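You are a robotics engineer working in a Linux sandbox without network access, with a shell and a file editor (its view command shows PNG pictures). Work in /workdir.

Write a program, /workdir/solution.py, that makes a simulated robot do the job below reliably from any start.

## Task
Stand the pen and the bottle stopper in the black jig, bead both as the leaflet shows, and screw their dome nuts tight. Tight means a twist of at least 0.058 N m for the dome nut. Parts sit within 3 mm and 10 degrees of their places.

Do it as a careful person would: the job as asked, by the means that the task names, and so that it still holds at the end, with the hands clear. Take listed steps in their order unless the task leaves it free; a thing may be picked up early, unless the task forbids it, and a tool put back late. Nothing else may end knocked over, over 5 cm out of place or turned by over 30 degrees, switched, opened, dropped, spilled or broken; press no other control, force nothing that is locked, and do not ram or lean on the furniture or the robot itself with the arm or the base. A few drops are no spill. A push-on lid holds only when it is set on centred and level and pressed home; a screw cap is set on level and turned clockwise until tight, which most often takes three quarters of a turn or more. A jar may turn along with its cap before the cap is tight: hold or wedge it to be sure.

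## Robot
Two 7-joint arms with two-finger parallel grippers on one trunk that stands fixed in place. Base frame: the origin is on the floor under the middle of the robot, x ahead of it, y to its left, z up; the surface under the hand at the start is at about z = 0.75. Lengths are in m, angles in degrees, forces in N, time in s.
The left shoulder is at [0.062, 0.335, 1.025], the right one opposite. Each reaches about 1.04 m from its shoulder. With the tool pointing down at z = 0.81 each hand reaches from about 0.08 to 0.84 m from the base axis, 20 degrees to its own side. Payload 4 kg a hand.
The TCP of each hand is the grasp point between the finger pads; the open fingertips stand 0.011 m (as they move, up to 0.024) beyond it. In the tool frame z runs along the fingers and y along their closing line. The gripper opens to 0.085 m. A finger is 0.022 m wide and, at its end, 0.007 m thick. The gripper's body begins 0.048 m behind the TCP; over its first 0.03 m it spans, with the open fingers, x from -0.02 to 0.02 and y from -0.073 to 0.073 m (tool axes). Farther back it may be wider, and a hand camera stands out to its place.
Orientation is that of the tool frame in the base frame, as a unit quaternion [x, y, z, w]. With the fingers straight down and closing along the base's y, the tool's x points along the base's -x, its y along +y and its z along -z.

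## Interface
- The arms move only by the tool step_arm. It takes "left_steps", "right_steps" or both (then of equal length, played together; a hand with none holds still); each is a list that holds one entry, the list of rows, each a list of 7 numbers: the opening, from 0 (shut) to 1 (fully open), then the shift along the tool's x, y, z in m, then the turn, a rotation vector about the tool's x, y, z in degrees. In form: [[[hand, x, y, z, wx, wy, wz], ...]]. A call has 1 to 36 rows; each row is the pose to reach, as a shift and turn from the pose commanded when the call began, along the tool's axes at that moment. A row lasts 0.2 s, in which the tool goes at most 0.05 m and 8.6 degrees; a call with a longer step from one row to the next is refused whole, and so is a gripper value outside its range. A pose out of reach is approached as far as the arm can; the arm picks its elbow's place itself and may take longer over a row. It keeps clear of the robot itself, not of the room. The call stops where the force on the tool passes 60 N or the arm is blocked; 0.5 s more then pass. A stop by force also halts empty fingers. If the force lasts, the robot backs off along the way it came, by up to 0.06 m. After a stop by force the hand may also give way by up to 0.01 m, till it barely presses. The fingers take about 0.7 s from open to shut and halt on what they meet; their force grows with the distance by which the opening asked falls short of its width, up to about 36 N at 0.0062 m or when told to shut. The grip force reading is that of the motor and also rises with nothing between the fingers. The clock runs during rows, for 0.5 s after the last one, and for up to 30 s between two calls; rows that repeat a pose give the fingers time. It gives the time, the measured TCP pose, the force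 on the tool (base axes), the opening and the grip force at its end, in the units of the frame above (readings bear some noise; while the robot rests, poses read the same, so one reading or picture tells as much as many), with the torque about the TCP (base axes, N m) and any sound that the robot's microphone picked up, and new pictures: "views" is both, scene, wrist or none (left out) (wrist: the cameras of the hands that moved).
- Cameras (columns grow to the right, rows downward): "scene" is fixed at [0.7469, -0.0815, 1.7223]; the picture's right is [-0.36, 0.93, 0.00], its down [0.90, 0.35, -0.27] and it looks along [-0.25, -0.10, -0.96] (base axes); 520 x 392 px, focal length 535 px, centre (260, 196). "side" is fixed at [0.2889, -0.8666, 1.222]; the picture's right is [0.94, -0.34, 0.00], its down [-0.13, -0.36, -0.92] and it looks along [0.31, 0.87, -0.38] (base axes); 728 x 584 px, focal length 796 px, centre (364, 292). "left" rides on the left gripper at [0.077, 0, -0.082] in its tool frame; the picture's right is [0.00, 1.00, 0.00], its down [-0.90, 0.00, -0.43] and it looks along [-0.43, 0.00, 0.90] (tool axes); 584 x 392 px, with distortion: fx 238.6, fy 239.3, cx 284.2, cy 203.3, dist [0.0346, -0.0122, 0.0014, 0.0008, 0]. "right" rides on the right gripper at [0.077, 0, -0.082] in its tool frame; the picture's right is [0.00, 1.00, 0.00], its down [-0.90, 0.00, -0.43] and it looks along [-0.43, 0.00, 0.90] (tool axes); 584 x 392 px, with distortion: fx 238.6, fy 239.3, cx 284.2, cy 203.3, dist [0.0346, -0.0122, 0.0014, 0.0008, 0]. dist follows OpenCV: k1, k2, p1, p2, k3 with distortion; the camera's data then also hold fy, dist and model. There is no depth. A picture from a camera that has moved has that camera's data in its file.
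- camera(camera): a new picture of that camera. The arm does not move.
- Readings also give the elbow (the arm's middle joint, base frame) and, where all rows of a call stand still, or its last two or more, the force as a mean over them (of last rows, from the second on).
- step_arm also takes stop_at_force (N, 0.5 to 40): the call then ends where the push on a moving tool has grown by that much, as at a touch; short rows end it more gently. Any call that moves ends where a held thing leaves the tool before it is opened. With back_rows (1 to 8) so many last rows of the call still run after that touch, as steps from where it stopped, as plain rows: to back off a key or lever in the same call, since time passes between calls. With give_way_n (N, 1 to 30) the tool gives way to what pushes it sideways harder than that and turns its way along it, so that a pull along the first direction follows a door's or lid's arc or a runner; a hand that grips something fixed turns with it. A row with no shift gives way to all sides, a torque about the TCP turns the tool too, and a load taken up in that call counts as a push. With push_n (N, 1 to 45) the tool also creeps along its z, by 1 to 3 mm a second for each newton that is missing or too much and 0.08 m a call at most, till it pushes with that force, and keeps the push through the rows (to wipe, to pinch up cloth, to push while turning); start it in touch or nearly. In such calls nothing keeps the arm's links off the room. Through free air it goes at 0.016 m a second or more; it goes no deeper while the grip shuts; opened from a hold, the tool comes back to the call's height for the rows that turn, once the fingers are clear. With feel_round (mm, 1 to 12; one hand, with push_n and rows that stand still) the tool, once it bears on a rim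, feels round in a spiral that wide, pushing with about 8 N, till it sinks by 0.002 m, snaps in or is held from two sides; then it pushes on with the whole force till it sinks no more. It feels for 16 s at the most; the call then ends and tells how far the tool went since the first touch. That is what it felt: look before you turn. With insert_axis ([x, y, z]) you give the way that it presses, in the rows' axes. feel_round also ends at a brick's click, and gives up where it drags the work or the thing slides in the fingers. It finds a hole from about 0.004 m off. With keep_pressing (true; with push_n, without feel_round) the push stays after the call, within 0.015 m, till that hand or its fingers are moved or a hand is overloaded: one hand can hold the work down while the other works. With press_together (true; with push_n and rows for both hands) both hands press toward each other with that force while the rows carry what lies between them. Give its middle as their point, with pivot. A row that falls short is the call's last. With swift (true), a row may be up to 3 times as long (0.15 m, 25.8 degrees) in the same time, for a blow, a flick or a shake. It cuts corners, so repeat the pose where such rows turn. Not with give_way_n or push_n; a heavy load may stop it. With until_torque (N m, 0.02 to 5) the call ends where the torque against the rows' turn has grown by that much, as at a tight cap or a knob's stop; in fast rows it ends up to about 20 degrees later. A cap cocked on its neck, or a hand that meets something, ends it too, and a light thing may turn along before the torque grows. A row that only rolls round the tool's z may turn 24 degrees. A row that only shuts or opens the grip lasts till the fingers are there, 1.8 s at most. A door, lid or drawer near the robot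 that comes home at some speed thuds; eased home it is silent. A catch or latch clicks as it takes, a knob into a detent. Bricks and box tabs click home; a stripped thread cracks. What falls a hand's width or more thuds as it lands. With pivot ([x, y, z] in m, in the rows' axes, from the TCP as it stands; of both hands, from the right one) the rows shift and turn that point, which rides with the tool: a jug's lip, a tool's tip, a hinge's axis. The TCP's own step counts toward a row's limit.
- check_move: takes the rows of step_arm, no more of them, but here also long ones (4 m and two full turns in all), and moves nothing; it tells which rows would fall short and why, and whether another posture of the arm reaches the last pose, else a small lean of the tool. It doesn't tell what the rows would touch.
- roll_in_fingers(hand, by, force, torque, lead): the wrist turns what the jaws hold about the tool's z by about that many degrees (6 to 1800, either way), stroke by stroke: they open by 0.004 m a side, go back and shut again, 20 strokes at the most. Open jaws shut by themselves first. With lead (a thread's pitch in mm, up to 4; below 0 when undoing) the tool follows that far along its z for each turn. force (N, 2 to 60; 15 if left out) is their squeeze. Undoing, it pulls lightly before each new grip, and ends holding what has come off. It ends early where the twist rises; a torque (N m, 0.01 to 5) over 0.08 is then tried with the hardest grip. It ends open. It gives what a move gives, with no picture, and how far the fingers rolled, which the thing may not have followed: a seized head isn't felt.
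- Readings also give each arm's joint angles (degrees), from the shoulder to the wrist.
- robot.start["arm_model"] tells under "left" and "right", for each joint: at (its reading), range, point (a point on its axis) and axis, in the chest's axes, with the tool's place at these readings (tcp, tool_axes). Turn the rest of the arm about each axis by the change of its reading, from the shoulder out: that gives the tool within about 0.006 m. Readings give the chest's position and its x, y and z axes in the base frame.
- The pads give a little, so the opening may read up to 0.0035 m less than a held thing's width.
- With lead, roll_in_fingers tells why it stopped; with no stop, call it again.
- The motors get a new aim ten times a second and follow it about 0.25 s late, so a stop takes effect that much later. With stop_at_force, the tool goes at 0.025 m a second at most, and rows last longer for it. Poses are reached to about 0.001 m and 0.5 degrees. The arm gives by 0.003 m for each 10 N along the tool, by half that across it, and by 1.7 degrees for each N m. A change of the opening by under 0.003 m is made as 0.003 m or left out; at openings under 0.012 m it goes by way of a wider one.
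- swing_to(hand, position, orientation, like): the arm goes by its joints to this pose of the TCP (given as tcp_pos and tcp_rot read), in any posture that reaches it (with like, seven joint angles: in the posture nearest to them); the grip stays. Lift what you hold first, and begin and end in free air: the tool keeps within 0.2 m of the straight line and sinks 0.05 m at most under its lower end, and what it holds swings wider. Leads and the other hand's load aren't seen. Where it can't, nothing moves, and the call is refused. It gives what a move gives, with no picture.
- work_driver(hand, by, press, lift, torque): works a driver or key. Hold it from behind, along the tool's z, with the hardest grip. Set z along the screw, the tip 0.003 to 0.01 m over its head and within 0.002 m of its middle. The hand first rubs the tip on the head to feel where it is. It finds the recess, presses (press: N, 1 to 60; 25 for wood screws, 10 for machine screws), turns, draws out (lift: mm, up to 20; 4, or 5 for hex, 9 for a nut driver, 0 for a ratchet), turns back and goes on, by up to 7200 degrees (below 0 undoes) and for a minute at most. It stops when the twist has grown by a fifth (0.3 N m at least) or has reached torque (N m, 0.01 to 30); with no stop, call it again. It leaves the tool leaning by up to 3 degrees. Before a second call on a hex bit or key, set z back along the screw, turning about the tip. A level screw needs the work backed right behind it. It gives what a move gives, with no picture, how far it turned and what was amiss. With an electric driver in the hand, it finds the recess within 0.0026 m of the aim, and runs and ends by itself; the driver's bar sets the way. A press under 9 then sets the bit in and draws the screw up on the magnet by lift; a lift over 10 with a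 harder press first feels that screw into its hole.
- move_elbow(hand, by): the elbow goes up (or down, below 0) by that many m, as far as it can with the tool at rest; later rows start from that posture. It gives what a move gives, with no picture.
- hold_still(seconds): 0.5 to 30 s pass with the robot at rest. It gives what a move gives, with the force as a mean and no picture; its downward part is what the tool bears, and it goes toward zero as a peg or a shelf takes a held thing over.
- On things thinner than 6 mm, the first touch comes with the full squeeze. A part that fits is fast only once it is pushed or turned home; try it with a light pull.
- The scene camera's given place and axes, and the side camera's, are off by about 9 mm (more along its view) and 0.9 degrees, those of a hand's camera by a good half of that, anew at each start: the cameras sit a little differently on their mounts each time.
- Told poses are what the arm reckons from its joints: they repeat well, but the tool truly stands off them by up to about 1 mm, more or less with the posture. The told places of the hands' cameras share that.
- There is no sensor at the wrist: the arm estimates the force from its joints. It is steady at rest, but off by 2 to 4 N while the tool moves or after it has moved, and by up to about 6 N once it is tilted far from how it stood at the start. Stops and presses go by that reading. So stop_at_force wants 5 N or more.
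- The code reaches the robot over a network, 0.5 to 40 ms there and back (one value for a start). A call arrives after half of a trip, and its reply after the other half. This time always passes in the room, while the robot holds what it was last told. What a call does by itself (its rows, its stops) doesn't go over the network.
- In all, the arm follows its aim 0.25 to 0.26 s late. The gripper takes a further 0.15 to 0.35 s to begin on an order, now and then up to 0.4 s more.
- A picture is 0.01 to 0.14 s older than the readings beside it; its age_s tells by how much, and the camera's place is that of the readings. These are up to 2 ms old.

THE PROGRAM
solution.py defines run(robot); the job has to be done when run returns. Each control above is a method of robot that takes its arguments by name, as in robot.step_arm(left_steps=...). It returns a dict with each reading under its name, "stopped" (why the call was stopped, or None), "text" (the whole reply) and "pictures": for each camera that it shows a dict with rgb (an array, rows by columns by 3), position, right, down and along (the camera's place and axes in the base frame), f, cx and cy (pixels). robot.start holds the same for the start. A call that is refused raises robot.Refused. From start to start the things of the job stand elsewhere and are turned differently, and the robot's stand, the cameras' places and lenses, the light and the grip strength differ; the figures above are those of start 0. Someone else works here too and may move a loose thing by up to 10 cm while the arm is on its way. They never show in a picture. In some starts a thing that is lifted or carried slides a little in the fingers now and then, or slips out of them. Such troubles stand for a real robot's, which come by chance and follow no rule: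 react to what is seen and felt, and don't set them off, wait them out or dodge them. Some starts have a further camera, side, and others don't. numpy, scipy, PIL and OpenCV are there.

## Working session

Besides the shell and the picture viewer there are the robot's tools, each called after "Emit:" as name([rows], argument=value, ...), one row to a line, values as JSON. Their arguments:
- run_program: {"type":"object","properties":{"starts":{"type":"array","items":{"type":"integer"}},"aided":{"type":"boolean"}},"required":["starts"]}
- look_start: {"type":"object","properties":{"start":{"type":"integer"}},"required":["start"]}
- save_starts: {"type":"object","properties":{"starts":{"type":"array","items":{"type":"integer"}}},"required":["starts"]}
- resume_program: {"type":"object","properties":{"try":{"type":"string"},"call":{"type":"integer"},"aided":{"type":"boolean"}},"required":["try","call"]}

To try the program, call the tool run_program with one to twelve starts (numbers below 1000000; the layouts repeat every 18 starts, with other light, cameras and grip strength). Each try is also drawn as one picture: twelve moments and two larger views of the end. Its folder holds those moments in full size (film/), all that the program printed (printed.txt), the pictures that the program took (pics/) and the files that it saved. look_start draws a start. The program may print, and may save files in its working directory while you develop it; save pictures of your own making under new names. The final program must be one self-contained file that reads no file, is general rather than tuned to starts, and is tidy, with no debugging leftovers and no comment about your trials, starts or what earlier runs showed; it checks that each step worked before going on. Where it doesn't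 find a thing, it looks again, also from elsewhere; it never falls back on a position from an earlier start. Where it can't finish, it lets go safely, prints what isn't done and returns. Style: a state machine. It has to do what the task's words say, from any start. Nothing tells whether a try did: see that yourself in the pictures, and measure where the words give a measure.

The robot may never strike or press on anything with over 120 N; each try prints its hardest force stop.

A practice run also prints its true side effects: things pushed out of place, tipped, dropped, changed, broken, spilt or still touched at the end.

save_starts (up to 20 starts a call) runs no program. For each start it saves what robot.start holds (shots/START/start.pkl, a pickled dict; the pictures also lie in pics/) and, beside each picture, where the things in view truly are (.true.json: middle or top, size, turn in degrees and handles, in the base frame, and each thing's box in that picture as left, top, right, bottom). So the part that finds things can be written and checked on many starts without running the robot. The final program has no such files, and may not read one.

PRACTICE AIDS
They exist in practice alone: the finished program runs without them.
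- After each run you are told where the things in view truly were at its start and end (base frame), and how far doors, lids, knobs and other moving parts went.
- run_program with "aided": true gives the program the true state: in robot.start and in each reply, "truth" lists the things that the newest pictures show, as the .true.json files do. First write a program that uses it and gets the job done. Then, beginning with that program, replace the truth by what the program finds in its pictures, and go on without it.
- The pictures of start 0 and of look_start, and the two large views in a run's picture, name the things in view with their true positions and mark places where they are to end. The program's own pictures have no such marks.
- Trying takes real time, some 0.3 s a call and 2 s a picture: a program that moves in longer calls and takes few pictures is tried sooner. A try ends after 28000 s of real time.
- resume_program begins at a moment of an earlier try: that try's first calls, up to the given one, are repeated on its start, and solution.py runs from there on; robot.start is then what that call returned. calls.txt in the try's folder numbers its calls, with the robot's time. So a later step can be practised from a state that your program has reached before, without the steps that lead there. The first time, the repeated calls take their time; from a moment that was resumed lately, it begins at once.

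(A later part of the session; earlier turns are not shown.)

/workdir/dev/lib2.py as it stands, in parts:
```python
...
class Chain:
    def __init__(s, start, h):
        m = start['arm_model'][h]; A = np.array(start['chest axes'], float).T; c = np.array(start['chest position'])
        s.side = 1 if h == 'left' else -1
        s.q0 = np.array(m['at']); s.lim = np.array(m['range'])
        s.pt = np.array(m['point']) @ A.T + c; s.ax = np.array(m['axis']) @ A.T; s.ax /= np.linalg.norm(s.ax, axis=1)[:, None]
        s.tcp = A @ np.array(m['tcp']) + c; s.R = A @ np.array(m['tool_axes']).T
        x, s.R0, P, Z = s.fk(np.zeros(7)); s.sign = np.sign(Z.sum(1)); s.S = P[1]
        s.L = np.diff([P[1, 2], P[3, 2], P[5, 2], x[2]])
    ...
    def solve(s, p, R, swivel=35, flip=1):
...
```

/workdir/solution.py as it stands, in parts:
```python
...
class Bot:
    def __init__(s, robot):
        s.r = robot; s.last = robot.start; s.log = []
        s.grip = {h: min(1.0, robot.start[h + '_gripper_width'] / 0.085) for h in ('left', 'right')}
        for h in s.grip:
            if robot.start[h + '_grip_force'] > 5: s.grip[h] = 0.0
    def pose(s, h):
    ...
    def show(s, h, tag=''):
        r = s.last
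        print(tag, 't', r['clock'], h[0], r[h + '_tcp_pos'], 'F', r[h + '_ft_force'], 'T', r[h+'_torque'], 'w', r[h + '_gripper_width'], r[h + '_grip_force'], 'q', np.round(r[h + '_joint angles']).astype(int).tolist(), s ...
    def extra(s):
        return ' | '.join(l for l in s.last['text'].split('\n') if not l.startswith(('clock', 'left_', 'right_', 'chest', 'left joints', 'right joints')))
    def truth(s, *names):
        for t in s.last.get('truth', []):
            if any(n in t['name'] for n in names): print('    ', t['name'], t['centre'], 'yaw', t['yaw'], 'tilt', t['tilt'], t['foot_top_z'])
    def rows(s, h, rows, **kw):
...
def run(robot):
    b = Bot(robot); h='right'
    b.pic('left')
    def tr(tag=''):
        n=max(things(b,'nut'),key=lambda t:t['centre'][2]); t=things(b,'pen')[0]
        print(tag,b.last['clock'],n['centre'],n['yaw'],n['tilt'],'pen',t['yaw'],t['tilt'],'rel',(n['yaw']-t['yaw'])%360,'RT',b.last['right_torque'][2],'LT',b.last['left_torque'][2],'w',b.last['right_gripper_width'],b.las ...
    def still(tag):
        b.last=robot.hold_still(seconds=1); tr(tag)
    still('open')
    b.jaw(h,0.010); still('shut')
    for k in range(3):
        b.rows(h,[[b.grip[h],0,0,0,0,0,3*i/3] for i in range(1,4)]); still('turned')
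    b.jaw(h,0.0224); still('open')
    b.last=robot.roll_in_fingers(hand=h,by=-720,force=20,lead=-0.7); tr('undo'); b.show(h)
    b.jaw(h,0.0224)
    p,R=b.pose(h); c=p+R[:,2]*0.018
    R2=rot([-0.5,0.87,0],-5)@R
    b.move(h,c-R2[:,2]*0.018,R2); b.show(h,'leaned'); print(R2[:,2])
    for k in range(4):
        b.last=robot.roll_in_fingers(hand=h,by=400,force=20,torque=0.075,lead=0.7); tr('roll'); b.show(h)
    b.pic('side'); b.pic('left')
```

View /workdir/v/a.png

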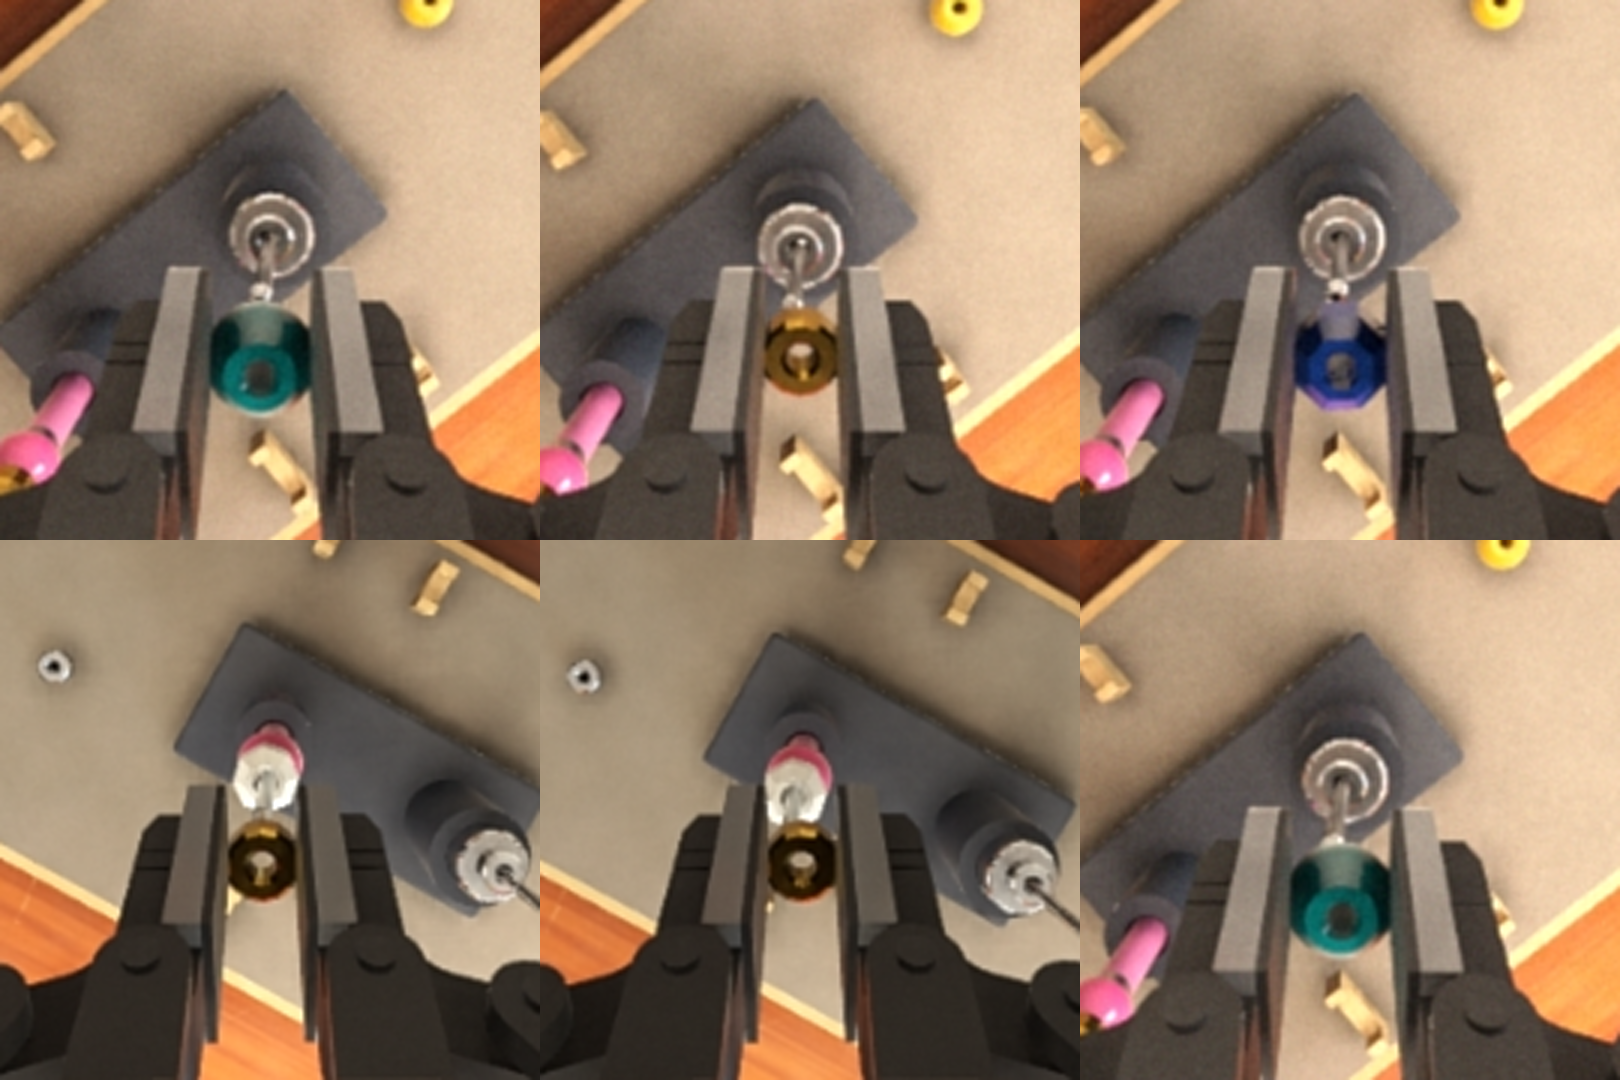

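```bash
mkdir -p /workdir/src && cd /workdir && cat > src/a_base.py <<'EOF'
"""Stand the pen and the bottle stopper in the jig, bead them as the leaflet shows and screw on their dome nuts."""
from dataclasses import dataclass, field
from itertools import product

import cv2
import numpy as np
from scipy import ndimage
from scipy.optimize import least_squares
from scipy.spatial.transform import Rotation

MM = 0.001
EX, EY, EZ = np.eye(3)

# ---------------------------------------------------------------- the job and the shapes of its things

TABLE = 0.750                 # height of the table top
MAT = TABLE + 0.026           # height of the mat in the tray
TRAY = (0.1075, 0.245)        # half the tray's depth and width
PLATE = (0.030, 0.075)        # half the depth and width of the jig's plate
CRUISE = MAT + 0.222          # at this height a hand and its load clear all that stands in the jig

LEAFLET = (("pink", "silver"), ("gold", "teal"), ("white", "gold"),
           ("gold", "blue"), ("purple", "gold"), ("silver", "yellow"), ("nut", "nut"))
TIGHT = 0.075                 # twist asked for at a dome nut, N m
PITCH = 0.7                   # of the rods' thread, mm


@dataclass(frozen=True)
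class Shape:
    """A solid of revolution, made of convex pieces; each is a row of (place along the axis, radius) in mm."""
    pieces: tuple

    @property
    def length(self):
        return self.pieces[-1][-1][0] * MM

    @property
    def width(self):
        return 2 * max(r for piece in self.pieces for _, r in piece) * MM


ROUND = Shape((tuple((7.5 + s, np.sqrt(9.4 ** 2 - s * s)) for s in np.linspace(-7.5, 7.5, 11)),))
FACETED = Shape((((0, 5.3), (4, 8.3), (10, 8.3), (14, 5.3)),))
SPACER = Shape((((0, 6), (1, 6.9), (7, 6.9), (8, 6)),))
NUT = Shape((((0, 7.5), (9.5, 7.5), (12, 7), (14.5, 5.5), (16.3, 3.2), (17, 0.5)),))
PEN = Shape((((0, 1), (14, 5.5)), ((14, 5.5), (79, 5.5)), ((79, 5.5), (85, 5.5)), ((85, 2), (160, 2))))
STOPPER = Shape((((0, 2), (25, 9.5)), ((25, 9.5), (44, 9.5)), ((44, 12.5), (57, 12.5)), ((57, 2), (132, 2))))
SHAPES = {"pink": ROUND, "teal": ROUND, "purple": ROUND, "yellow": ROUND, "white": FACETED, "blue": FACETED,
          "gold": SPACER, "silver": SPACER, "nut": NUT, "pen": PEN, "stopper": STOPPER}


@dataclass(frozen=True)
class Socket:
    """How a pen or stopper is taken and how it stands in the jig."""
    side: float       # the socket's place along the plate
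    radius: float
    bore: float
    top: float        # height of the socket's rim
    foot: float       # height of the standing part's point
    seat: float       # height at which the first bead rests
    grasp: float      # distance from the point to the lowest corner of the fingers
    bite: float       # how far that corner reaches under the part's axis
    hold: float       # height at which the standing part is held against turning
    girth: float      # the part's width where it is gripped


SOCKETS = {
    "pen": Socket(0.0425, 0.014, 0.00575, MAT + 0.054, MAT + 0.010, MAT + 0.095, 0.052, 0.010, MAT + 0.074, 0.011),
    "stopper": Socket(-0.0425, 0.018, 0.010, MAT + 0.0585, MAT + 0.014, MAT + 0.071, 0.0635, 0.013, MAT + 0.074, 0.025),
}

# ---------------------------------------------------------------- geometry


def unit(v):
    v = np.asarray(v, float)
    return v / np.linalg.norm(v)


def flat(v):
    return np.array([v[0], v[1], 0.0])


def at(point, height):
    return np.array([point[0], point[1], height])


def turn(axis, degrees):
    x, y, z = unit(axis)
    cross = np.array([[0, -z, y], [z, 0, -x], [-y, x, 0]])
    angle = np.radians(degrees)
    return np.eye(3) + np.sin(angle) * cross + (1 - np.cos(angle)) * cross @ cross


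def rotvec(matrix):
    return Rotation.from_matrix(matrix).as_rotvec(degrees=True)


def bearing(v):
    return np.degrees(np.arctan2(v[1], v[0]))


def angle_between(a, b):
    return np.degrees(np.arccos(np.clip(unit(a) @ unit(b), -1, 1)))


def align(a, b):
    """The least turn that takes direction a to direction b."""
    axis = np.cross(a, b)
    return turn(axis, angle_between(a, b)) if np.linalg.norm(axis) > 1e-9 else np.eye(3)


def lean(heading, tilt):
    """Tool axes with the fingers down, tilted forward along the heading, and the camera on the far side."""
    return turn(EZ, heading) @ turn(EY, -tilt) @ np.diag([1.0, -1.0, -1.0])


@dataclass(frozen=True)
class Pose:
    p: np.ndarray
    R: np.ndarray

    @staticmethod
    def putting(point, place, R):
        """The pose with these axes that brings a point of the tool frame to a place."""
        return Pose(place - R @ point, R)

    def world(self, points):
        return np.asarray(points) @ self.R.T + self.p

    def local(self, points):
        return (np.asarray(points) - self.p) @ self.R

    def moved(self, shift):
        return Pose(self.p + shift, self.R)

    def raised_to(self, height):
        return Pose(at(self.p, height), self.R)

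    def towards(self, other, step, degrees=8.0):
        """Evenly spaced poses from this one, left out, to the other."""
        twist = rotvec(self.R.T @ other.R)
        count = int(np.ceil(max(np.linalg.norm(other.p - self.p) / step, np.linalg.norm(twist) / degrees, 1e-6)))
        return [Pose(self.p + (other.p - self.p) * k / count,
                     self.R @ Rotation.from_rotvec(twist * k / count, degrees=True).as_matrix())
                for k in range(1, count + 1)]


def trace(poses, step, degrees=8.0):
    return [pose for a, b in zip(poses, poses[1:]) for pose in a.towards(b, step, degrees)]


# ---------------------------------------------------------------- the arms

STROKE = 0.085                # the gripper's full opening
PAD = 0.011                   # half a finger's width
FINGERTIP = 0.0237            # how far the nearly shut fingers reach beyond the TCP


def hand_balls(opening):
    """Balls (x, y, z, radius) in the tool frame that stand for the hand."""
    w = opening / 2
    half = [(x, w + 0.004, z, 0.005) for x in (-0.007, 0.007) for z in (0.019, 0.008, -0.004, -0.014)]
    half += [(x, w + 0.012, z, 0.009) for x in (-0.006, 0.006) for z in (-0.005, -0.022)]
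    half += [(0, w + 0.022, -0.030, 0.012), (0, 0.044 + w / 2, -0.050, 0.012), (0, 0.056, -0.068, 0.014),
             (0.011, 0.012 + w / 2, -0.052, 0.010), (-0.011, 0.012 + w / 2, -0.052, 0.010),
             (0, 0.016, -0.092, 0.030), (0.060, 0.025, -0.160, 0.025)]
    middle = [(0, 0, z, 0.044) for z in (-0.12, -0.16, -0.20, -0.25, -0.30)]
    middle += [(0.085, 0, -0.098, 0.027), (0.055, 0, -0.110, 0.015), (-0.050, 0, -0.120, 0.028)]
    return np.array(half + [(x, -y, z, r) for x, y, z, r in half] + middle)


class Chain:
    """Kinematics of one arm."""

    def __init__(self, start, name):
        model = start["arm_model"][name]
        axes, origin = np.array(start["chest axes"], float).T, np.array(start["chest position"], float)
        self.side = 1 if name == "left" else -1
        self.given, self.limits = np.array(model["at"], float), np.array(model["range"], float)
        self.points = np.array(model["point"]) @ axes.T + origin
        self.axes = np.array([unit(axes @ a) for a in model["axis"]])
        self.tool = Pose(axes @ model["tcp"] + origin, axes @ np.array(model["tool_axes"]).T)
        self.upright, points, directions = self.forward(np.zeros(7))
        self.signs = np.sign(directions.sum(1))
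        self.shoulder = points[1]
        self.links = np.diff([points[1, 2], points[3, 2], points[5, 2], self.upright.p[2]])

    def forward(self, joints):
        R, t, points, axes = np.eye(3), np.zeros(3), [], []
        for point, axis, angle in zip(self.points, self.axes, joints - self.given):
            points.append(R @ point + t)
            axes.append(R @ axis)
            M = turn(axis, angle)
            t, R = t + R @ (point - M @ point), R @ M
        return Pose(R @ self.tool.p + t, R @ self.tool.R), np.array(points), np.array(axes)

    def follow(self, pose, joints):
        """The joints with which the arm comes to a nearby pose, or None."""
        for _ in range(12):
            now, points, axes = self.forward(joints)
            error = np.r_[pose.p - now.p, np.radians(rotvec(pose.R @ now.R.T))]
            if np.abs(error).max() < 5e-4:
                return joints
            J = np.vstack([np.cross(axes, now.p - points).T, axes.T])
            joints = joints + np.degrees(J.T @ np.linalg.solve(J @ J.T + 1e-5 * np.eye(6), error))
        return None

    def wrist(self, pose):
        return pose.p - self.links[2] * pose.R[:, 2] - self.shoulder

    def slack(self, pose):
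        """How far the wrist is from being too far from the shoulder, or too near it."""
        distance = np.linalg.norm(self.wrist(pose))
        return min(self.links[0] + self.links[1] - 0.007 - distance, distance - 0.27)

    def posture(self, pose, swivel, flip):
        """Joints for a pose, with the elbow swivelled outward from upright and the wrist bent one way or the other."""
        if self.slack(pose) < 0:
            return None
        wrist = self.wrist(pose)
        distance, line = np.linalg.norm(wrist), unit(wrist)
        along = (self.links[0] ** 2 - self.links[1] ** 2 + distance ** 2) / (2 * distance)
        out = turn(line, -self.side * swivel) @ unit(EZ - line * line[2])
        elbow = along * line + np.sqrt(self.links[0] ** 2 - along ** 2) * out
        joints = [bearing(elbow), angle_between(elbow, EZ)]
        M = turn(EZ, joints[0]) @ turn(EY, joints[1])
        forearm = M.T @ (wrist - elbow)
        joints += [bearing(forearm), angle_between(forearm, EZ)]
        W = (M @ turn(EZ, joints[2]) @ turn(EY, joints[3])).T @ pose.R @ self.upright.R.T
        joints += [bearing(flip * W[:, 2]), flip * angle_between(W[:, 2], EZ), bearing(flip * W[2] * [-1, 1, 1])]
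        return self.follow(pose, np.array(joints) * self.signs)

    def swivel(self, joints):
        points = self.forward(joints)[1]
        line = unit(points[5] - points[1])
        up, elbow = unit(EZ - line * line[2]), points[3] - points[1]
        return -self.side * np.degrees(np.arctan2(elbow @ np.cross(line, up), elbow @ up))

    def margin(self, joints):
        """Degrees to spare before a joint's end, a straight wrist, or an elbow too far in or down."""
        if joints is None:
            return -np.inf
        ends = np.minimum(joints - self.limits[:, 0], self.limits[:, 1] - joints)
        swivel = self.swivel(joints)
        return min(ends.min(), abs(joints[5]) - 5, swivel + 5, 85 - swivel)

    def path_margin(self, joints, poses):
        """The least margin along straight moves through the poses."""
        least = np.inf
        for pose in trace([self.forward(joints)[0], *poses], 0.04):
            joints = self.follow(pose, joints)
            least = min(least, self.margin(joints))
            if least < 0:
                break
        return least
EOF
python3 - <<'EOF'
import sys,pickle
exec(open('/workdir/src/a_base.py').read())
st=pickle.load(open('/workdir/shots/0/start.pkl','rb'))
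import time
for h,s in (('left',1),('right',-1)):
    c=Chain(st,h); home=Pose(np.array([0.42,s*0.40,1.05]),lean(0,20))
    for sw in (20,35,50):
        q=c.posture(home,sw,1); print(h,sw,q.round(),c.swivel(q).round(),c.margin(q).round())
    q=c.posture(home,35,1); t=time.time()
    print(c.path_margin(q,[Pose(np.array([0.66,-0.03,1.0]),lean(-s*30,20)),Pose(np.array([0.66,-0.03,0.8]),lean(-s*30,20))]),time.time()-t)
EOF
```

```text
left 20 [-112.   13. -107.  112.   13.   52.    0.] 17.0 22.0
left 35 [ -99.   24. -108.  112.   30.   58.  -19.] 34.0 33.0
left 50 [ -90.   34. -111.  112.   42.   66.  -33.] 50.0 33.0
29.56307623813838 0.013591527938842773
right 20 [-112.   13. -107.  112.   13.   52.    0.] 17.0 22.0
right 35 [ -99.   24. -107.  112.   30.   58.  -19.] 34.0 33.0
right 50 [ -90.   34. -111.  112.   42.   66.  -33.] 50.0 33.0
31.11128916516548 0.012540102005004883
```

```bash
cd /workdir && cat > src/b_arm.py <<'EOF'


class Trouble(Exception):
    """Something that keeps a step from being done."""


class Link:
    """The robot together with its latest readings."""

    def __init__(self, robot):
        self.robot, self.readings = robot, robot.start

    def call(self, control, **arguments):
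        self.readings = getattr(self.robot, control)(**arguments)
        return self.readings

    def picture(self, camera):
        return self.robot.camera(camera=camera)["pictures"][camera]


class Arm:
    """One arm with its gripper."""

    MARGIN = 8.0

    def __init__(self, link, name):
        self.link, self.name = link, name
        self.chain = Chain(link.robot.start, name)
        self.opening = min(self.width, STROKE)
        self.home = Pose(at(self.chain.shoulder + [0.36, 0.065 * self.chain.side, 0], CRUISE + 0.05), lean(0, 20))

    def reading(self, key):
        return self.link.readings[f"{self.name}_{key}"]

    @property
    def pose(self):
        return Pose(np.array(self.reading("tcp_pos"), float), Rotation.from_quat(self.reading("tcp_rot")).as_matrix())

    @property
    def joints(self):
        return np.array(self.reading("joint angles"), float)

    @property
    def width(self):
        return self.reading("gripper_width")

    def heading(self, place):
        return bearing(place - self.chain.shoulder)

    def play(self, rows, **options):
        rows = [[self.opening / STROKE, *map(float, row)] for row in rows]
        return not self.link.call("step_arm", **{f"{self.name}_steps": [rows]}, **options)["stopped"]

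    def glide(self, *poses, step=0.045, opening=None, **options):
        """Move through the poses in straight lines; False if the arm was stopped on the way."""
        if opening is not None:
            self.opening = opening
        ahead = trace([self.pose, *poses], step)
        while ahead:
            origin, rows = self.pose, []
            while ahead and len(rows) < 35 and (not rows or np.linalg.norm(rows[-1][3:]) < 165):
                pose = ahead.pop(0)
                rows.append(np.r_[origin.local(pose.p), rotvec(origin.R.T @ pose.R)])
            if not self.play(rows + rows[-1:], **options):
                return False
        return True

    def settle(self, pose):
        """Move to the pose and take out what error is left."""
        return self.glide(pose, step=0.02) and (np.linalg.norm(self.pose.p - pose.p) < 0.6 * MM or self.glide(pose))

    def feel(self, pose, force=6):
        """Move gently towards the pose; True if something was touched on the way."""
        return not self.glide(pose, step=0.002, stop_at_force=force)

    def grip(self, opening):
        self.opening = opening
        self.play([np.zeros(6)] * 2)
        return self.width

    def swing(self, joints):
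        """Go by the joints, in stretches short enough to keep to the straight way between the postures."""
        first = self.joints
        count = int(np.ceil(np.abs(joints - first).max() / 75))
        for k in range(1, count + 1):
            like = first + (joints - first) * k / count
            pose = self.chain.forward(like)[0]
            try:
                self.link.call("swing_to", hand=self.name, position=pose.p.tolist(), like=like.tolist(),
                               orientation=Rotation.from_matrix(pose.R).as_quat().tolist())
            except self.link.robot.Refused:
                if k == count:
                    return False
        return not self.link.readings["stopped"]

    def postures(self, path):
        """Postures at the path's first pose from which the rest can be followed, the easiest first."""
        found = []
        for swivel, flip in product((35, 50, 20, 65), (1, -1)):
            joints = self.chain.posture(path[0], swivel, flip)
            if self.chain.margin(joints) > self.MARGIN:
                margin = self.chain.path_margin(joints, path[1:])
                if margin > self.MARGIN:
                    found.append((np.abs(joints - self.joints).max() / 10 - min(margin, 25), joints))
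        return [joints for _, joints in sorted(found, key=lambda pair: pair[0])]

    def rise(self):
        if self.pose.p[2] < CRUISE - 0.003:
            self.glide(self.pose.raised_to(CRUISE))

    def enter(self, path, bench):
        """Bring the hand, through free air, to the path's first pose in a posture fit for all of the path."""
        self.rise()
        for by_way_of_home in (False, True):
            if by_way_of_home:
                self.retire(bench)
            if self.chain.path_margin(self.joints, path) > self.MARGIN and self.glide(path[0]):
                return
            for joints in self.postures(path):
                sweep = [self.chain.forward(q)[0] for q in np.linspace(self.joints, joints, 20)]
                if bench.clearance(sweep, STROKE) > 0.02 and self.swing(joints):
                    return
        raise Trouble(f"the {self.name} arm finds no way to its place")

    def retire(self, bench):
        """Go to the waiting place at the arm's own side."""
        if np.linalg.norm(self.pose.p - self.home.p) < 0.01 and angle_between(self.pose.R[:, 0], self.home.R[:, 0]) < 5:
            return
        self.rise()
        if self.chain.path_margin(self.joints, [self.home]) > self.MARGIN and self.glide(self.home):
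            return
        back = self.pose.raised_to(max(self.pose.p[2], self.home.p[2]))
        if self.chain.path_margin(self.joints, [back]) > 0:
            self.glide(back)
        if not self.swing(self.chain.posture(self.home, 35, 1)):
            raise Trouble(f"the {self.name} arm can't get to its waiting place")


# ---------------------------------------------------------------- what is known of the bench


@dataclass
class Thing:
    """A part as it was seen: the middle of its foot or point, and the way its axis runs from there."""
    kind: str
    base: np.ndarray
    axis: np.ndarray = field(default_factory=lambda: EZ)
    score: float = 0.0

    @property
    def shape(self):
        return SHAPES[self.kind]

    @property
    def middle(self):
        return self.base + self.axis * self.shape.length / 2

    @property
    def upright(self):
        return self.axis[2] > 0.95

    def columns(self):
        """Upright cylinders (x, y, radius, top) that cover it."""
        if self.upright:
            return [(*self.base[:2], self.shape.width / 2, self.base[2] + self.shape.length)]
        places = [(self.base + self.axis * s * MM, r * MM) for piece in self.shape.pieces
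                  for s, r in np.linspace(piece[0], piece[-1], 5)]
        return [(*p[:2], max(r, 0.007), p[2] + max(r, 0.007)) for p, r in places]


@dataclass
class Post:
    """A socket of the jig and what stands in it."""
    name: str
    place: np.ndarray
    stands: bool = False
    beads: list = field(default_factory=list)
    tight: bool = False

    @property
    def socket(self):
        return SOCKETS[self.name]

    @property
    def tip(self):
        return self.socket.foot + SHAPES[self.name].length

    @property
    def seat(self):
        return self.socket.seat + sum(SHAPES[kind].length for kind in self.beads)

    def columns(self):
        columns = [(self.socket.radius, self.socket.top)]
        if self.stands:
            columns += [(0.0125, self.socket.seat), (0.011, self.seat), (0.004, self.tip)]
        return [(*self.place[:2], radius, top) for radius, top in columns]


class Bench:
    """The jig, the tray round it and the loose parts."""

    def __init__(self):
        self.frame = None
        self.posts = {}
        self.loose = []

    def set_jig(self, middle, heading):
        self.frame = Pose(flat(middle), turn(EZ, heading))
        for name, socket in SOCKETS.items():
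            place = self.frame.world([0, socket.side, 0])
            self.posts.setdefault(name, Post(name, place)).place = place

    def ground(self, points):
        """Height of the mat or the table under the points."""
        local = self.frame.local(points)
        return np.where((np.abs(local[..., 0]) < TRAY[0]) & (np.abs(local[..., 1]) < TRAY[1]), MAT, TABLE)

    def clearance(self, poses, opening, without=()):
        """The least gap between the hand at these poses and what stands about; the fingertips may touch down."""
        balls = hand_balls(opening)
        centres = np.concatenate([pose.world(balls[:, :3]) for pose in poses])
        radii, fingers = np.tile(balls[:, 3], len(poses)), np.tile(balls[:, 2] > -0.025, len(poses))
        if self.frame is None:
            return (centres[:, 2] - radii).min() - MAT - 0.1
        local = self.frame.local(centres)
        back = TRAY[0] + np.minimum(0.41 * (centres[:, 2] - TABLE), 0.085)
        gaps = [(back - local[:, 0] - radii).min(), (centres[:, 2] - radii - self.ground(centres))[~fingers].min()]
        columns = [(*self.frame.world([0, y, 0])[:2], PLATE[0], MAT + 0.010) for y in (-0.05, 0, 0.05)]
        for thing in [*self.posts.values(), *self.loose]:
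            if not any(thing is other for other in without):
                columns += thing.columns()
        for x, y, radius, top in columns:
            aside, above = np.hypot(centres[:, 0] - x, centres[:, 1] - y) - radius, centres[:, 2] - top
            gap = np.hypot(np.maximum(aside, 0), np.maximum(above, 0)) + np.minimum(np.maximum(aside, above), 0)
            gaps.append((gap - radii).min())
        return min(gaps)
EOF
cat > dev/job0.py <<'EOF'

import pickle
class Job:
    def __init__(s, robot):
        s.link=Link(robot); s.arms=[Arm(s.link,n) for n in ('left','right')]; s.bench=Bench(); s.log=[]; s.truth=robot.start.get('truth',[]); s.n=0
        s.calls=[]
        call=s.link.call
        def logged(control,**a):
            r=call(control,**a)
            if r.get('truth'): s.truth=r['truth']
            s.calls.append((control,{k:v for k,v in a.items() if not k.endswith('_steps')},{k:v for k,v in r.items() if k not in('pictures','arm_model')}))
            x=' | '.join(l for l in r['text'].split('\n') if l and not l.startswith(('clock','left_','right_','chest','left joints','right joints')))
            if x and 'changed by as much' not in x and not x.startswith('fingers rolled'): print('   !',r['clock'],x[:200])
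            return r
        s.link.call=logged
    def snap(s,cam,tag):
        r=s.link.robot.camera(camera=cam)
        if r.get('truth'): s.truth=r['truth']
        s.log.append(dict(tag=tag,cam=cam,pic=r['pictures'][cam],read={k:v for k,v in s.link.readings.items() if k not in('pictures','arm_model','truth')},truth=r.get('truth'),beads={n:list(p.beads) for n,p in s.bench.posts.items()}))
    def save(s):
        pickle.dump(dict(log=s.log,calls=s.calls),open('log.pkl','wb'))
    def kind(s,t):
        for k in SHAPES:
            if k in t['name']: return k
    def things(s,kind): return [t for t in s.truth if s.kind(t)==kind]
    def use(s,arm):
        for o in s.arms:
            if o is not arm: o.retire(s.bench)
    def other(s,arm): return s.arms[1-s.arms.index(arm)]
    def nearest(s,kind,p):
        return min(s.things(kind),key=lambda t:np.linalg.norm(np.array(t['centre'])-p),default=None)
    def inhand(s,arm,kind,tag):
        t=s.nearest(kind,arm.pose.p)
        if t: print('   ',tag,s.link.readings['clock'],(arm.pose.local(t['centre'])*1000).round(1),'tilt',t['tilt'],'w',arm.width)
        return t
    def survey(s):
        t=s.things('pen')[0]; c=np.array(t['centre'])+[-0.081,-0.005,0]
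        s.bench.set_jig(c,0)
        for a in s.arms: a.retire(s.bench)
        for a in s.arms:
            s.use(a); side=a.chain.side
            p=Pose(at(c+[-0.06,0.10*side,0],CRUISE),lean(0,20)); R=lean(a.heading(c),20)
            q=Pose.putting([0,0,FINGERTIP],at(c,MAT+0.08)-0.04*unit(flat(R[:,0])),R)
            a.enter([p,q],s.bench); s.snap(a.name,'survey'); a.glide(q.raised_to(CRUISE),q,opening=0.035); s.snap(a.name,'sockets')
    def stand(s,name):
        post=s.bench.posts[name]; k=post.socket; a=s.arms[1]; s.use(a); o=s.other(a)
        def see():
            t=s.things(name)[0]
            return Thing(name,np.array(t['centre'])+[0,SHAPES[name].length/2,0],-EY)
        th=see(); best=[]
        G=np.array([-PAD+k.bite*0.707,0,FINGERTIP-k.bite*0.707])
        for roll,hd in product((0,-8,8,-15,15),(40,20,60)):
            R0=turn(th.axis,roll)@lean(bearing(-th.axis),45); R1=align(th.axis,EZ)@R0; R1=turn(EZ,hd-bearing(R1[:,2]))@R1
            P=Pose.putting(G,th.base+th.axis*k.grasp,R0); Q=Pose.putting(G,at(post.place,k.top+k.grasp),R1)
            path=[P.raised_to(CRUISE),P,P.raised_to(CRUISE),Q.raised_to(CRUISE+0.01),Q.moved(-EZ*0.04)]
            if min(a.chain.slack(x) for x in path)>0 and a.postures(path): break
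        else: raise Trouble('no grasp')
        print(name,'roll',roll,'hd',hd)
        op=k.girth+0.02
        a.opening=op; a.enter(path,s.bench)
        a.glide(Pose(P.p+[0,0,0.07],R0)); s.snap(a.name,'lying '+name)
        th2=see()
        if np.linalg.norm(th2.base-th.base)>0.003: print('MOVED',s.things(name)); s.snap('scene','moved')
        P=Pose.putting(G,th2.base+th2.axis*k.grasp,R0)
        a.glide(P.moved(EZ*0.025)); s.snap(a.name,'lying2 '+name); a.feel(P); a.grip(0); s.inhand(a,name,'grip'); s.snap(a.name,'grip '+name)
        a.glide(P.moved(EZ*0.02),step=0.01); a.glide(P.raised_to(CRUISE)); s.inhand(a,name,'up'); a.glide(Q.raised_to(CRUISE+0.01)); s.inhand(a,name,'turned')
        if a.width<0.005: print('LOST',s.things(name)); s.snap('scene','lost'); raise Trouble('lost')
        a.glide(Q.moved(EZ*0.03)); a.settle(Q.moved(EZ*0.008)); t=s.inhand(a,name,'over'); s.snap(a.name,'over '+name)
        R=lean(hd-90,65); W=Pose.putting([0,0,0.13],at(post.place,MAT+0.06),R)
        try:
            o.enter([W.raised_to(CRUISE),W],s.bench); o.glide(W); s.snap(o.name,'watch '+name)
        except Trouble as e: print(e)
        depth=min(k.top-k.foot+0.001,k.grasp-0.0156-0.0015)
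        touched=a.feel(Q.moved(-EZ*depth),10); print('    in',touched,((a.pose.p-Q.p)*1000).round(1),s.things(name)[0]['centre'],s.things(name)[0]['tilt'])
        a.grip(op); s.snap(o.name,'watch2 '+name); t=s.things(name)[0]; print('    stood',t['centre'],t['tilt'],t['foot_top_z'])
        post.stands=True
        B=a.pose.moved(-R1[:,2]*0.06); a.glide(B); s.snap(a.name,'stood '+name); a.glide(B.raised_to(CRUISE+0.01)); o.retire(s.bench)
        a.glide(Pose(at(B.p,CRUISE+0.01),R0))
    def bead(s,name,kind):
        post=s.bench.posts[name]; shape=SHAPES[kind]
        for attempt in range(3):
            c=[t for t in s.things(kind) if t['centre'][2]<0.80 and t['centre'][2]>0.74 and t['tilt']<10]
            if not c:
                for a in s.arms: a.retire(s.bench)
                s.snap('scene','search')
                c=[t for t in s.things(kind) if t['centre'][2]<0.80 and t['centre'][2]>0.74 and t['tilt']<10]
                if not c: print('NO',kind,s.things(kind)); return
            opts=[]; op=shape.width+0.014
            for t,a,tilt in product(c,s.arms,(20,27)):
                foot=at(t['centre'],s.bench.ground(np.array(t['centre'])))
                R=lean(a.heading(foot),tilt); G=R.T@(R@[-PAD,0,FINGERTIP]+unit(flat(R[:,0]))*0.005-EZ*0.0012); P=Pose.putting(G,foot,R)
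                if a.chain.slack(P.raised_to(CRUISE))<0: continue
                for dh in (0,10,-10,20,-20,30,-30):
                    Q=Pose.putting(G,at(post.place,post.tip),lean(a.heading(post.place)+dh,tilt))
                    if a.chain.slack(Q.raised_to(CRUISE))<0: continue
                    gap=s.bench.clearance([Q,Q.moved(EZ*(post.seat-post.tip)/2),Q.moved(EZ*(post.seat-post.tip))],op,[post])
                    opts.append((np.linalg.norm(flat(foot-a.chain.shoulder))+0.3*np.linalg.norm(flat(foot-post.place))+0.02*(tilt-20)+0.002*abs(dh)-20*min(gap,0.015)+0.05*(np.linalg.norm(a.pose.p-a.home.p)<0.02),t,a,P,Q,G,gap,dh,tilt))
            _,t,a,P,Q,G,gap,dh,tilt=min(opts,key=lambda o:o[0])
            print(name,kind,a.name,t['centre'],'gap',round(gap,3),dh,tilt)
            s.use(a); a.opening=op; fw=unit(flat(P.R[:,0]))
            a.enter([P.raised_to(CRUISE),P,P.raised_to(CRUISE),Q.raised_to(CRUISE),Q],s.bench)
            a.glide(P.moved(EZ*0.035-fw*0.025)); s.snap(a.name,'hover '+kind)
            t2=s.nearest(kind,np.array(t['centre']))
            if t2 is None or np.linalg.norm(np.array(t2['centre'])-t['centre'])>0.003:
                print('MOVED',t2); a.rise(); s.snap(a.name,'moved'); continue
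            a.glide(P.moved(EZ*0.018)); a.feel(P); a.grip(0); s.inhand(a,kind,'grip')
            if a.width<0.005: print('EMPTY',s.things(kind)); a.grip(op); a.rise(); s.snap(a.name,'empty'); continue
            fw=unit(flat(Q.R[:,0])); sd=Q.R[:,1]; H=Q.moved(EZ*0.012-fw*0.022)
            ok=a.glide(P.moved(EZ*0.02),P.raised_to(CRUISE),H.raised_to(CRUISE).moved(sd*0.035),H.moved(sd*0.035)); s.inhand(a,kind,'carried')
            if ok:
                s.snap(a.name,f'rodA {name} {kind}'); ok=a.glide(H.moved(-sd*0.035),step=0.025)
            if ok:
                s.snap(a.name,f'rodB {name} {kind}'); ok=a.glide(H,step=0.02)
            if not ok or a.width<0.005:
                print('LOST',s.link.readings['clock'],a.pose.p,a.width,[(t['centre'],t['tilt']) for t in s.things(kind)]); a.grip(op); a.rise(); s.snap(a.name,'lost'); a.retire(s.bench); s.snap('scene','lost')
                print('  lies',[(t['centre'],t['tilt']) for t in s.things(kind)]); continue
            s.snap(a.name,f'rodC {name} {kind}'); t=s.inhand(a,kind,'before')
            off=flat(np.array(t['centre'])-a.pose.world(G)); off*=np.linalg.norm(off)>0.0015
            r=s.things(name)[0]; print('    rod',r['centre'],r['tilt'])
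            for o in [0*EX]+[turn(EZ,k*60)@fw*0.0028 for k in (0,3,1,4,2,5)]:
                T=Q.moved(o-off); a.settle(T.moved(EZ*0.005))
                touched=a.feel(T.moved(-EZ*(0.007 if kind!='nut' else 0.0055))); dz=a.pose.p[2]-Q.p[2]
                print('    try',(o*1000).round(1)[:2],touched,round(dz*1000,1))
                if dz<(-0.004 if kind!='nut' else -0.0015): break
                if a.width<0.005: break
                a.glide(a.pose.raised_to(Q.p[2]+0.005))
            else:
                print('NOT ON'); s.snap(a.name,'noton'); a.rise(); a.glide(P.raised_to(CRUISE),P.moved(EZ*0.02)); a.feel(P); a.grip(op); a.rise(); continue
            if kind=='nut':
                T=a.pose.moved(-EZ*0.0005); foot=T.world(G)
                a.glide(*[Pose.putting(G,foot,turn(EZ,-d)@T.R) for d in range(6,49,6)])
            else:
                a.glide(Q.moved(EZ*(post.seat-post.tip+0.002)-off),step=0.005,stop_at_force=8)
            a.grip(op-0.003); t=s.nearest(kind,a.pose.world(G)); print('    end',t['centre'],t['foot_top_z'],t['tilt'])
            post.beads.append(kind)
            a.glide(a.pose.raised_to(CRUISE)); s.snap(a.name,f'after {name} {kind}'); return
    def tighten(s,name):
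        post=s.bench.posts[name]; k=post.socket
        if post.beads[-1:]!=['nut']: return
        a=min(s.arms,key=lambda a:np.linalg.norm(flat(post.place-a.chain.shoulder))); h=s.other(a); s.use(h)
        opts=[]
        for hd,tilt in product((0,10,-10,20,-20,30,-30),(80,75)):
            H=Pose.putting([0,0,0.012],at(post.place,k.hold),lean(hd,tilt)); B=H.moved(-H.R[:,2]*0.05); path=[B.raised_to(CRUISE+0.01),B,H]
            gap=s.bench.clearance([B,H],k.girth+0.025,[post])
            opts.append((0.1*abs(hd-h.heading(post.place))+(80-tilt)-1000*min(gap,0.012),path,hd,tilt,gap))
        for _,path,hd,tilt,gap in sorted(opts,key=lambda o:o[0]):
            if h.postures(path): break
        else: raise Trouble('no hold')
        print('hold',name,h.name,hd,tilt,round(gap,3))
        h.opening=k.girth+0.025; h.enter(path,s.bench); h.glide(path[1]); s.snap(h.name,'holder '+name); h.glide(path[2].moved(-path[2].R[:,2]*0.02)); h.feel(path[2]); h.grip(0 if name=='pen' else k.girth-0.004); s.snap(h.name,'held '+name)
        print('    held',h.width,h.reading('grip_force'),h.reading('ft_force'),np.round(h.joints))
        hd=a.heading(post.place)
        for tilt in np.arange(0,8,0.5):
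            N=Pose.putting([0,0,FINGERTIP+0.002],at(post.place,post.tip-0.003),lean(hd,tilt))
            if a.chain.slack(N.moved(EZ*0.01))>0: break
        U=Pose.putting([0,0,FINGERTIP],at(post.place,CRUISE-0.01),lean(hd,tilt+4)); a.opening=0.03
        a.enter([U.moved(-0.02*unit(flat(U.R[:,0]))),U,N],s.bench); s.snap(a.name,'nut '+name)
        t=s.nearest('nut',at(post.place,post.tip)); print('    nut',t['centre'],t['tilt'],t['foot_top_z'],'lean',tilt)
        N=N.moved(flat(np.array(t['centre'])-post.place)); a.glide(U); a.settle(N); a.grip(0.0115); print('    w',a.width)
        stops=0
        for i in range(8):
            r=s.link.call('roll_in_fingers',hand=a.name,by=1200,force=20,torque=TIGHT,lead=PITCH)
            t=s.nearest('nut',at(post.place,post.tip)); q=s.things(name)[0]
            print('    roll',r['clock'],r['text'].split('\n')[-1][:90],t['foot_top_z'],'rel',(t['yaw']-q['yaw'])%360,'part',q['yaw'],q['tilt'],a.pose.p.round(4))
            stops+='twist' in r['text']
            if stops==3 or t['centre'][2]<0.9: break
        a.opening=0.03; a.grip(0.03); s.snap(h.name,'tight '+name); a.glide(U); a.retire(s.bench)
        h.grip(k.girth+0.025); h.glide(path[1]); s.snap(h.name,'final '+name); h.glide(path[0])
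    def run(s):
        try:
            s.survey()
            for n in ('pen','stopper'): s.stand(n); s.save()
            for row in LEAFLET:
                for n,k in zip(('pen','stopper'),row): s.bead(n,k); s.save()
            for n in ('pen','stopper'): s.tighten(n); s.save()
            for a in s.arms: a.retire(s.bench)
            s.snap('scene','end')
        except Trouble as e: print('TROUBLE',e)
        s.save(); print('done',s.link.readings['clock'],'\n'*3)
def run(robot): Job(robot).run()
EOF
cat > dev/mock.py <<'EOF'
"""kinematic stand-in for the robot: no pictures, no physics"""
import pickle,json,sys,copy
src=open('/workdir/solution.py').read(); exec(src)
class Refused(Exception): pass
class Mock:
    Refused=Refused
    def __init__(s,n):
        s.start=pickle.load(open(f'/workdir/shots/{n}/start.pkl','rb')); s.t=0; s.n=0
        s.ch={h:Chain(s.start,h) for h in('left','right')}; s.q={h:np.array(s.start[h+'_joint angles'],float) for h in s.ch}; s.w={h:0.085 for h in s.ch}
        T={}
        for f in ('scene','left','right','side'):
            try:
                d=json.load(open(f'/workdir/shots/{n}/pics/000_{f}.true.json')); d=d if isinstance(d,list) else list(d.values())[0]
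                for t in d: T[(t['name'],tuple(t['centre']))]=t
            except FileNotFoundError: pass
        s.truth=list(T.values()); s.held={}; s.start['truth']=s.truth; s.minm=99; s.swings=0
        for t in s.truth: t['tilt']=0
    def read(s,**k):
        s.n+=1; r=dict(stopped=None,text='',clock=round(s.t,1),truth=copy.deepcopy(s.truth))
        for h in s.ch:
            P=s.ch[h].forward(s.q[h])[0]
            if h in s.held: s.held[h][0]['centre']=P.world(s.held[h][1]).round(4).tolist()
            r.update({h+'_tcp_pos':P.p,h+'_tcp_rot':Rotation.from_matrix(P.R).as_quat(),h+'_joint angles':s.q[h],h+'_gripper_width':s.w[h],h+'_grip_force':0,h+'_ft_force':[0,0,0]})
        r['truth']=copy.deepcopy(s.truth); r.update(k); return r
    def step_arm(s,left_steps=None,right_steps=None,**o):
        h='left' if left_steps else 'right'; rows=(left_steps or right_steps)[0]; assert len(rows)<=36
        P=s.ch[h].forward(s.q[h])[0]; last=P
        for r in rows:
            Q=Pose(P.world(r[1:4]),P.R@Rotation.from_rotvec(r[4:],degrees=True).as_matrix())
            assert np.linalg.norm(Q.p-last.p)<=0.05 and np.linalg.norm(rotvec(last.R.T@Q.R))<=8.6
            s.t+=max(0.2,np.linalg.norm(Q.p-last.p)/0.025 if 'stop_at_force' in o else 0); last=Q
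            q=s.ch[h].follow(Q,s.q[h]); assert q is not None,'reach'
            m=np.minimum(q-s.ch[h].limits[:,0],s.ch[h].limits[:,1]-q).min(); s.minm=min(s.minm,m); assert m>0,('limit',q)
            s.q[h]=q
        w=rows[-1][0]*0.085; s.t+=0.5
        t=min(s.truth,key=lambda t:np.linalg.norm(Q.world([0,0,0.015])-t['centre']))
        if w<0.005 and s.w[h]>0.02 and h not in s.held and Q.p[2]<0.83: s.held[h]=(t,Q.local(t['centre']))
        if w>0.02: s.held.pop(h,None)
        s.w[h]=max(w,0.012)
        return s.read()
    def swing_to(s,hand,position,orientation,like):
        s.t+=1+np.abs(s.q[hand]-like).max()/40; s.q[hand]=np.array(like); s.swings+=1; return s.read()
    def roll_in_fingers(s,**k): return s.read(text='twist')
    def camera(s,camera): return dict(pictures={camera:None},truth=copy.deepcopy(s.truth))
if __name__=='__main__':
    import io,contextlib,os; os.chdir('/tmp')
    for n in map(int,sys.argv[1:]):
        m=Mock(n); b=io.StringIO()
        try:
            with contextlib.redirect_stdout(b): run(m)
        except Exception as e: print(b.getvalue()[-600:]); import traceback; traceback.print_exc()
        L=b.getvalue().split('\n')
        print(n,'t',round(m.t),'calls',m.n,'swings',m.swings,'margin',round(m.minm),[l for l in L if l.startswith(('TROUBLE','NO','hold','pen roll','stopper roll','the '))], 'gap',min([float(l.split('gap ')[1].split()[0]) for l in L if 'gap ' in l]+[9]),[l.split()[-1] for l in L if 'lean' in l])
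        if len(sys.argv)==2: print('\n'.join(l for l in L if not l.startswith('  ')))
EOF
cat src/a_base.py src/b_arm.py dev/job0.py > solution.py; head -c 400 shots/0/pics/000_scene.true.json; echo; time python3 dev/mock.py 0
```

```text
{"time_s": 0.0, "things": [{"name": "pen blank", "centre": [0.676, -0.065, 0.794], "size": [0.011, 0.011, 0.16], "yaw": 0.0, "tilt": 90, "foot_top_z": [0.788, 0.8], "box": [238, 287, 328, 323]}, {"name": "round pink bead", "centre": [0.57, -0.205, 0.783], "size": [0.019, 0.019, 0.015], "yaw": -90.0, "tilt": 0, "foot_top_z": [0.776, 0.791], "box": [224, 215, 234, 225]}, {"name": "gold spacer", "cenTraceback (most recent call last):
  File "/workdir/dev/mock.py", line 48, in <module>
    m=Mock(n); b=io.StringIO()
  File "/workdir/dev/mock.py", line 14, in __init__
    for t in d: T[(t['name'],tuple(t['centre']))]=t
             ^
TypeError: 'float' object is not iterable

real	0m0.537s
user	0m0.540s
sys	0m0.091s
```

```bash
cd /workdir; sed -i "s/d=d if isinstance(d,list) else list(d.values())\[0\]/d=d['things']/" dev/mock.py; time python3 dev/mock.py 0; python3 dev/mock.py 1 3 4 5 6 8 9 12 17 2 7 10 11 13 14 15 16
```

```text
0 t 496 calls 298 swings 32 margin 8 ['pen roll 0 hd 40', 'stopper roll 0 hd 40', 'hold pen left -30 80 0.041', 'hold stopper left -10 80 0.021'] gap 0.021 ['0.0', '0.0']
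pen roll 0 hd 40
stopper roll 0 hd 40
pen pink right [0.57, -0.205, 0.783] gap 0.024 0 20
stopper silver right [0.522, -0.205, 0.78] gap 0.041 0 20
pen gold right [0.547, -0.26, 0.78] gap 0.035 0 20
stopper teal left [0.522, 0.065, 0.783] gap 0.021 -10 20
pen white left [0.595, 0.12, 0.783] gap 0.051 0 20
stopper gold right [0.595, -0.26, 0.78] gap 0.041 0 20
pen gold right [0.643, -0.26, 0.78] gap 0.047 0 20
stopper blue left [0.618, 0.065, 0.783] gap 0.021 0 20
pen purple left [0.643, 0.12, 0.783] gap 0.054 0 20
stopper gold left [0.666, 0.065, 0.78] gap 0.027 0 20
pen silver left [0.57, 0.065, 0.78] gap 0.059 0 20
stopper yellow right [0.618, -0.205, 0.783] gap 0.039 0 20
pen nut left [0.547, 0.12, 0.784] gap 0.059 0 20
stopper nut right [0.666, -0.205, 0.784] gap 0.041 0 20
hold pen left -30 80 0.041
hold stopper left -10 80 0.021
done 495.6 




1 t 481 calls 290 swings 25 margin 8 ['pen roll 0 hd 40', 'stopper roll 0 hd 40', 'hold pen right 20 80 0.019', 'hold stopper left -10 80 0.021'] gap 0.015 ['0.0', '0.0']
3 t 489 calls 295 swings 29 margin 13 ['pen roll 8 hd 40', 'stopper roll 0 hd 40', 'hold pen left -30 80 0.041', 'hold stopper left -10 80 0.021'] gap 0.018 ['5.0', '0.0']
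4 t 475 calls 288 swings 22 margin 19 ['pen roll 0 hd 40', 'stopper roll 0 hd 40', 'hold pen left -30 80 0.041', 'hold stopper left -10 80 0.021'] gap 0.022 ['0.0', '0.0']
5 t 478 calls 289 swings 22 margin 15 ['pen roll 0 hd 40', 'stopper roll 0 hd 40', 'hold pen left -30 80 0.041', 'hold stopper left -10 80 0.021'] gap 0.019 ['0.0', '0.0']
6 t 486 calls 293 swings 26 margin 11 ['pen roll 0 hd 40', 'stopper roll 0 hd 40', 'hold pen right 20 80 0.019', 'hold stopper left -10 80 0.021'] gap 0.016 ['0.0', '0.0']
8 t 490 calls 295 swings 28 margin 13 ['pen roll 15 hd 40', 'stopper roll 0 hd 40', 'hold pen right 20 80 0.019', 'hold stopper left -10 80 0.021'] gap 0.016 ['1.5', '4.5']
9 t 478 calls 291 swings 24 margin 11 ['pen roll 0 hd 40', 'stopper roll 0 hd 40', 'hold pen left -30 80 0.041', 'hold stopper left -10 80 0.021'] gap 0.023 ['0.0', '0.0']
12 t 486 calls 294 swings 27 margin 8 ['pen roll 0 hd 40', 'stopper roll 0 hd 40', 'hold pen right 20 80 0.019', 'hold stopper right 30 80 0.039'] gap 0.016 ['0.0', '0.0']
17 t 475 calls 290 swings 25 margin 9 ['pen roll 15 hd 40', 'stopper roll 0 hd 40', 'hold pen right 20 80 0.019', 'hold stopper right 30 80 0.039'] gap 0.015 ['0.0', '2.5']
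2 t 494 calls 297 swings 30 margin 8 ['pen roll 0 hd 40', 'stopper roll 0 hd 40', 'hold pen left -30 80 0.041', 'hold stopper left -10 80 0.021'] gap 0.021 ['0.0', '0.0']
7 t 498 calls 298 swings 31 margin 8 ['pen roll 0 hd 40', 'stopper roll 0 hd 40', 'hold pen left -30 80 0.041', 'hold stopper left -10 80 0.021'] gap 0.021 ['0.0', '0.0']
10 t 483 calls 292 swings 27 margin 8 ['pen roll 0 hd 40', 'stopper roll 0 hd 40', 'hold pen right 20 80 0.019', 'hold stopper left -10 80 0.021'] gap 0.015 ['0.0', '0.0']
11 t 490 calls 295 swings 29 margin 13 ['pen roll 8 hd 40', 'stopper roll 0 hd 40', 'hold pen left -30 80 0.041', 'hold stopper left -10 80 0.021'] gap 0.018 ['5.0', '0.0']
13 t 487 calls 294 swings 27 margin 11 ['pen roll 0 hd 40', 'stopper roll 0 hd 40', 'hold pen right 20 80 0.019', 'hold stopper left -10 80 0.021'] gap 0.016 ['0.0', '0.0']
14 t 478 calls 290 swings 24 margin 11 ['pen roll 0 hd 40', 'stopper roll 0 hd 40', 'hold pen left -30 80 0.041', 'hold stopper left -10 80 0.021'] gap 0.023 ['0.0', '0.0']
15 t 489 calls 295 swings 29 margin 13 ['pen roll 8 hd 40', 'stopper roll 0 hd 40', 'hold pen left -30 80 0.041', 'hold stopper left -10 80 0.021'] gap 0.018 ['5.0', '0.0']
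16 t 495 calls 298 swings 30 margin 8 ['pen roll 0 hd 40', 'stopper roll 0 hd 40', 'hold pen left -30 80 0.041', 'hold stopper left -10 80 0.021'] gap 0.021 ['0.0', '0.0']
real	0m3.024s
user	0m3.156s
sys	0m0.064s
```

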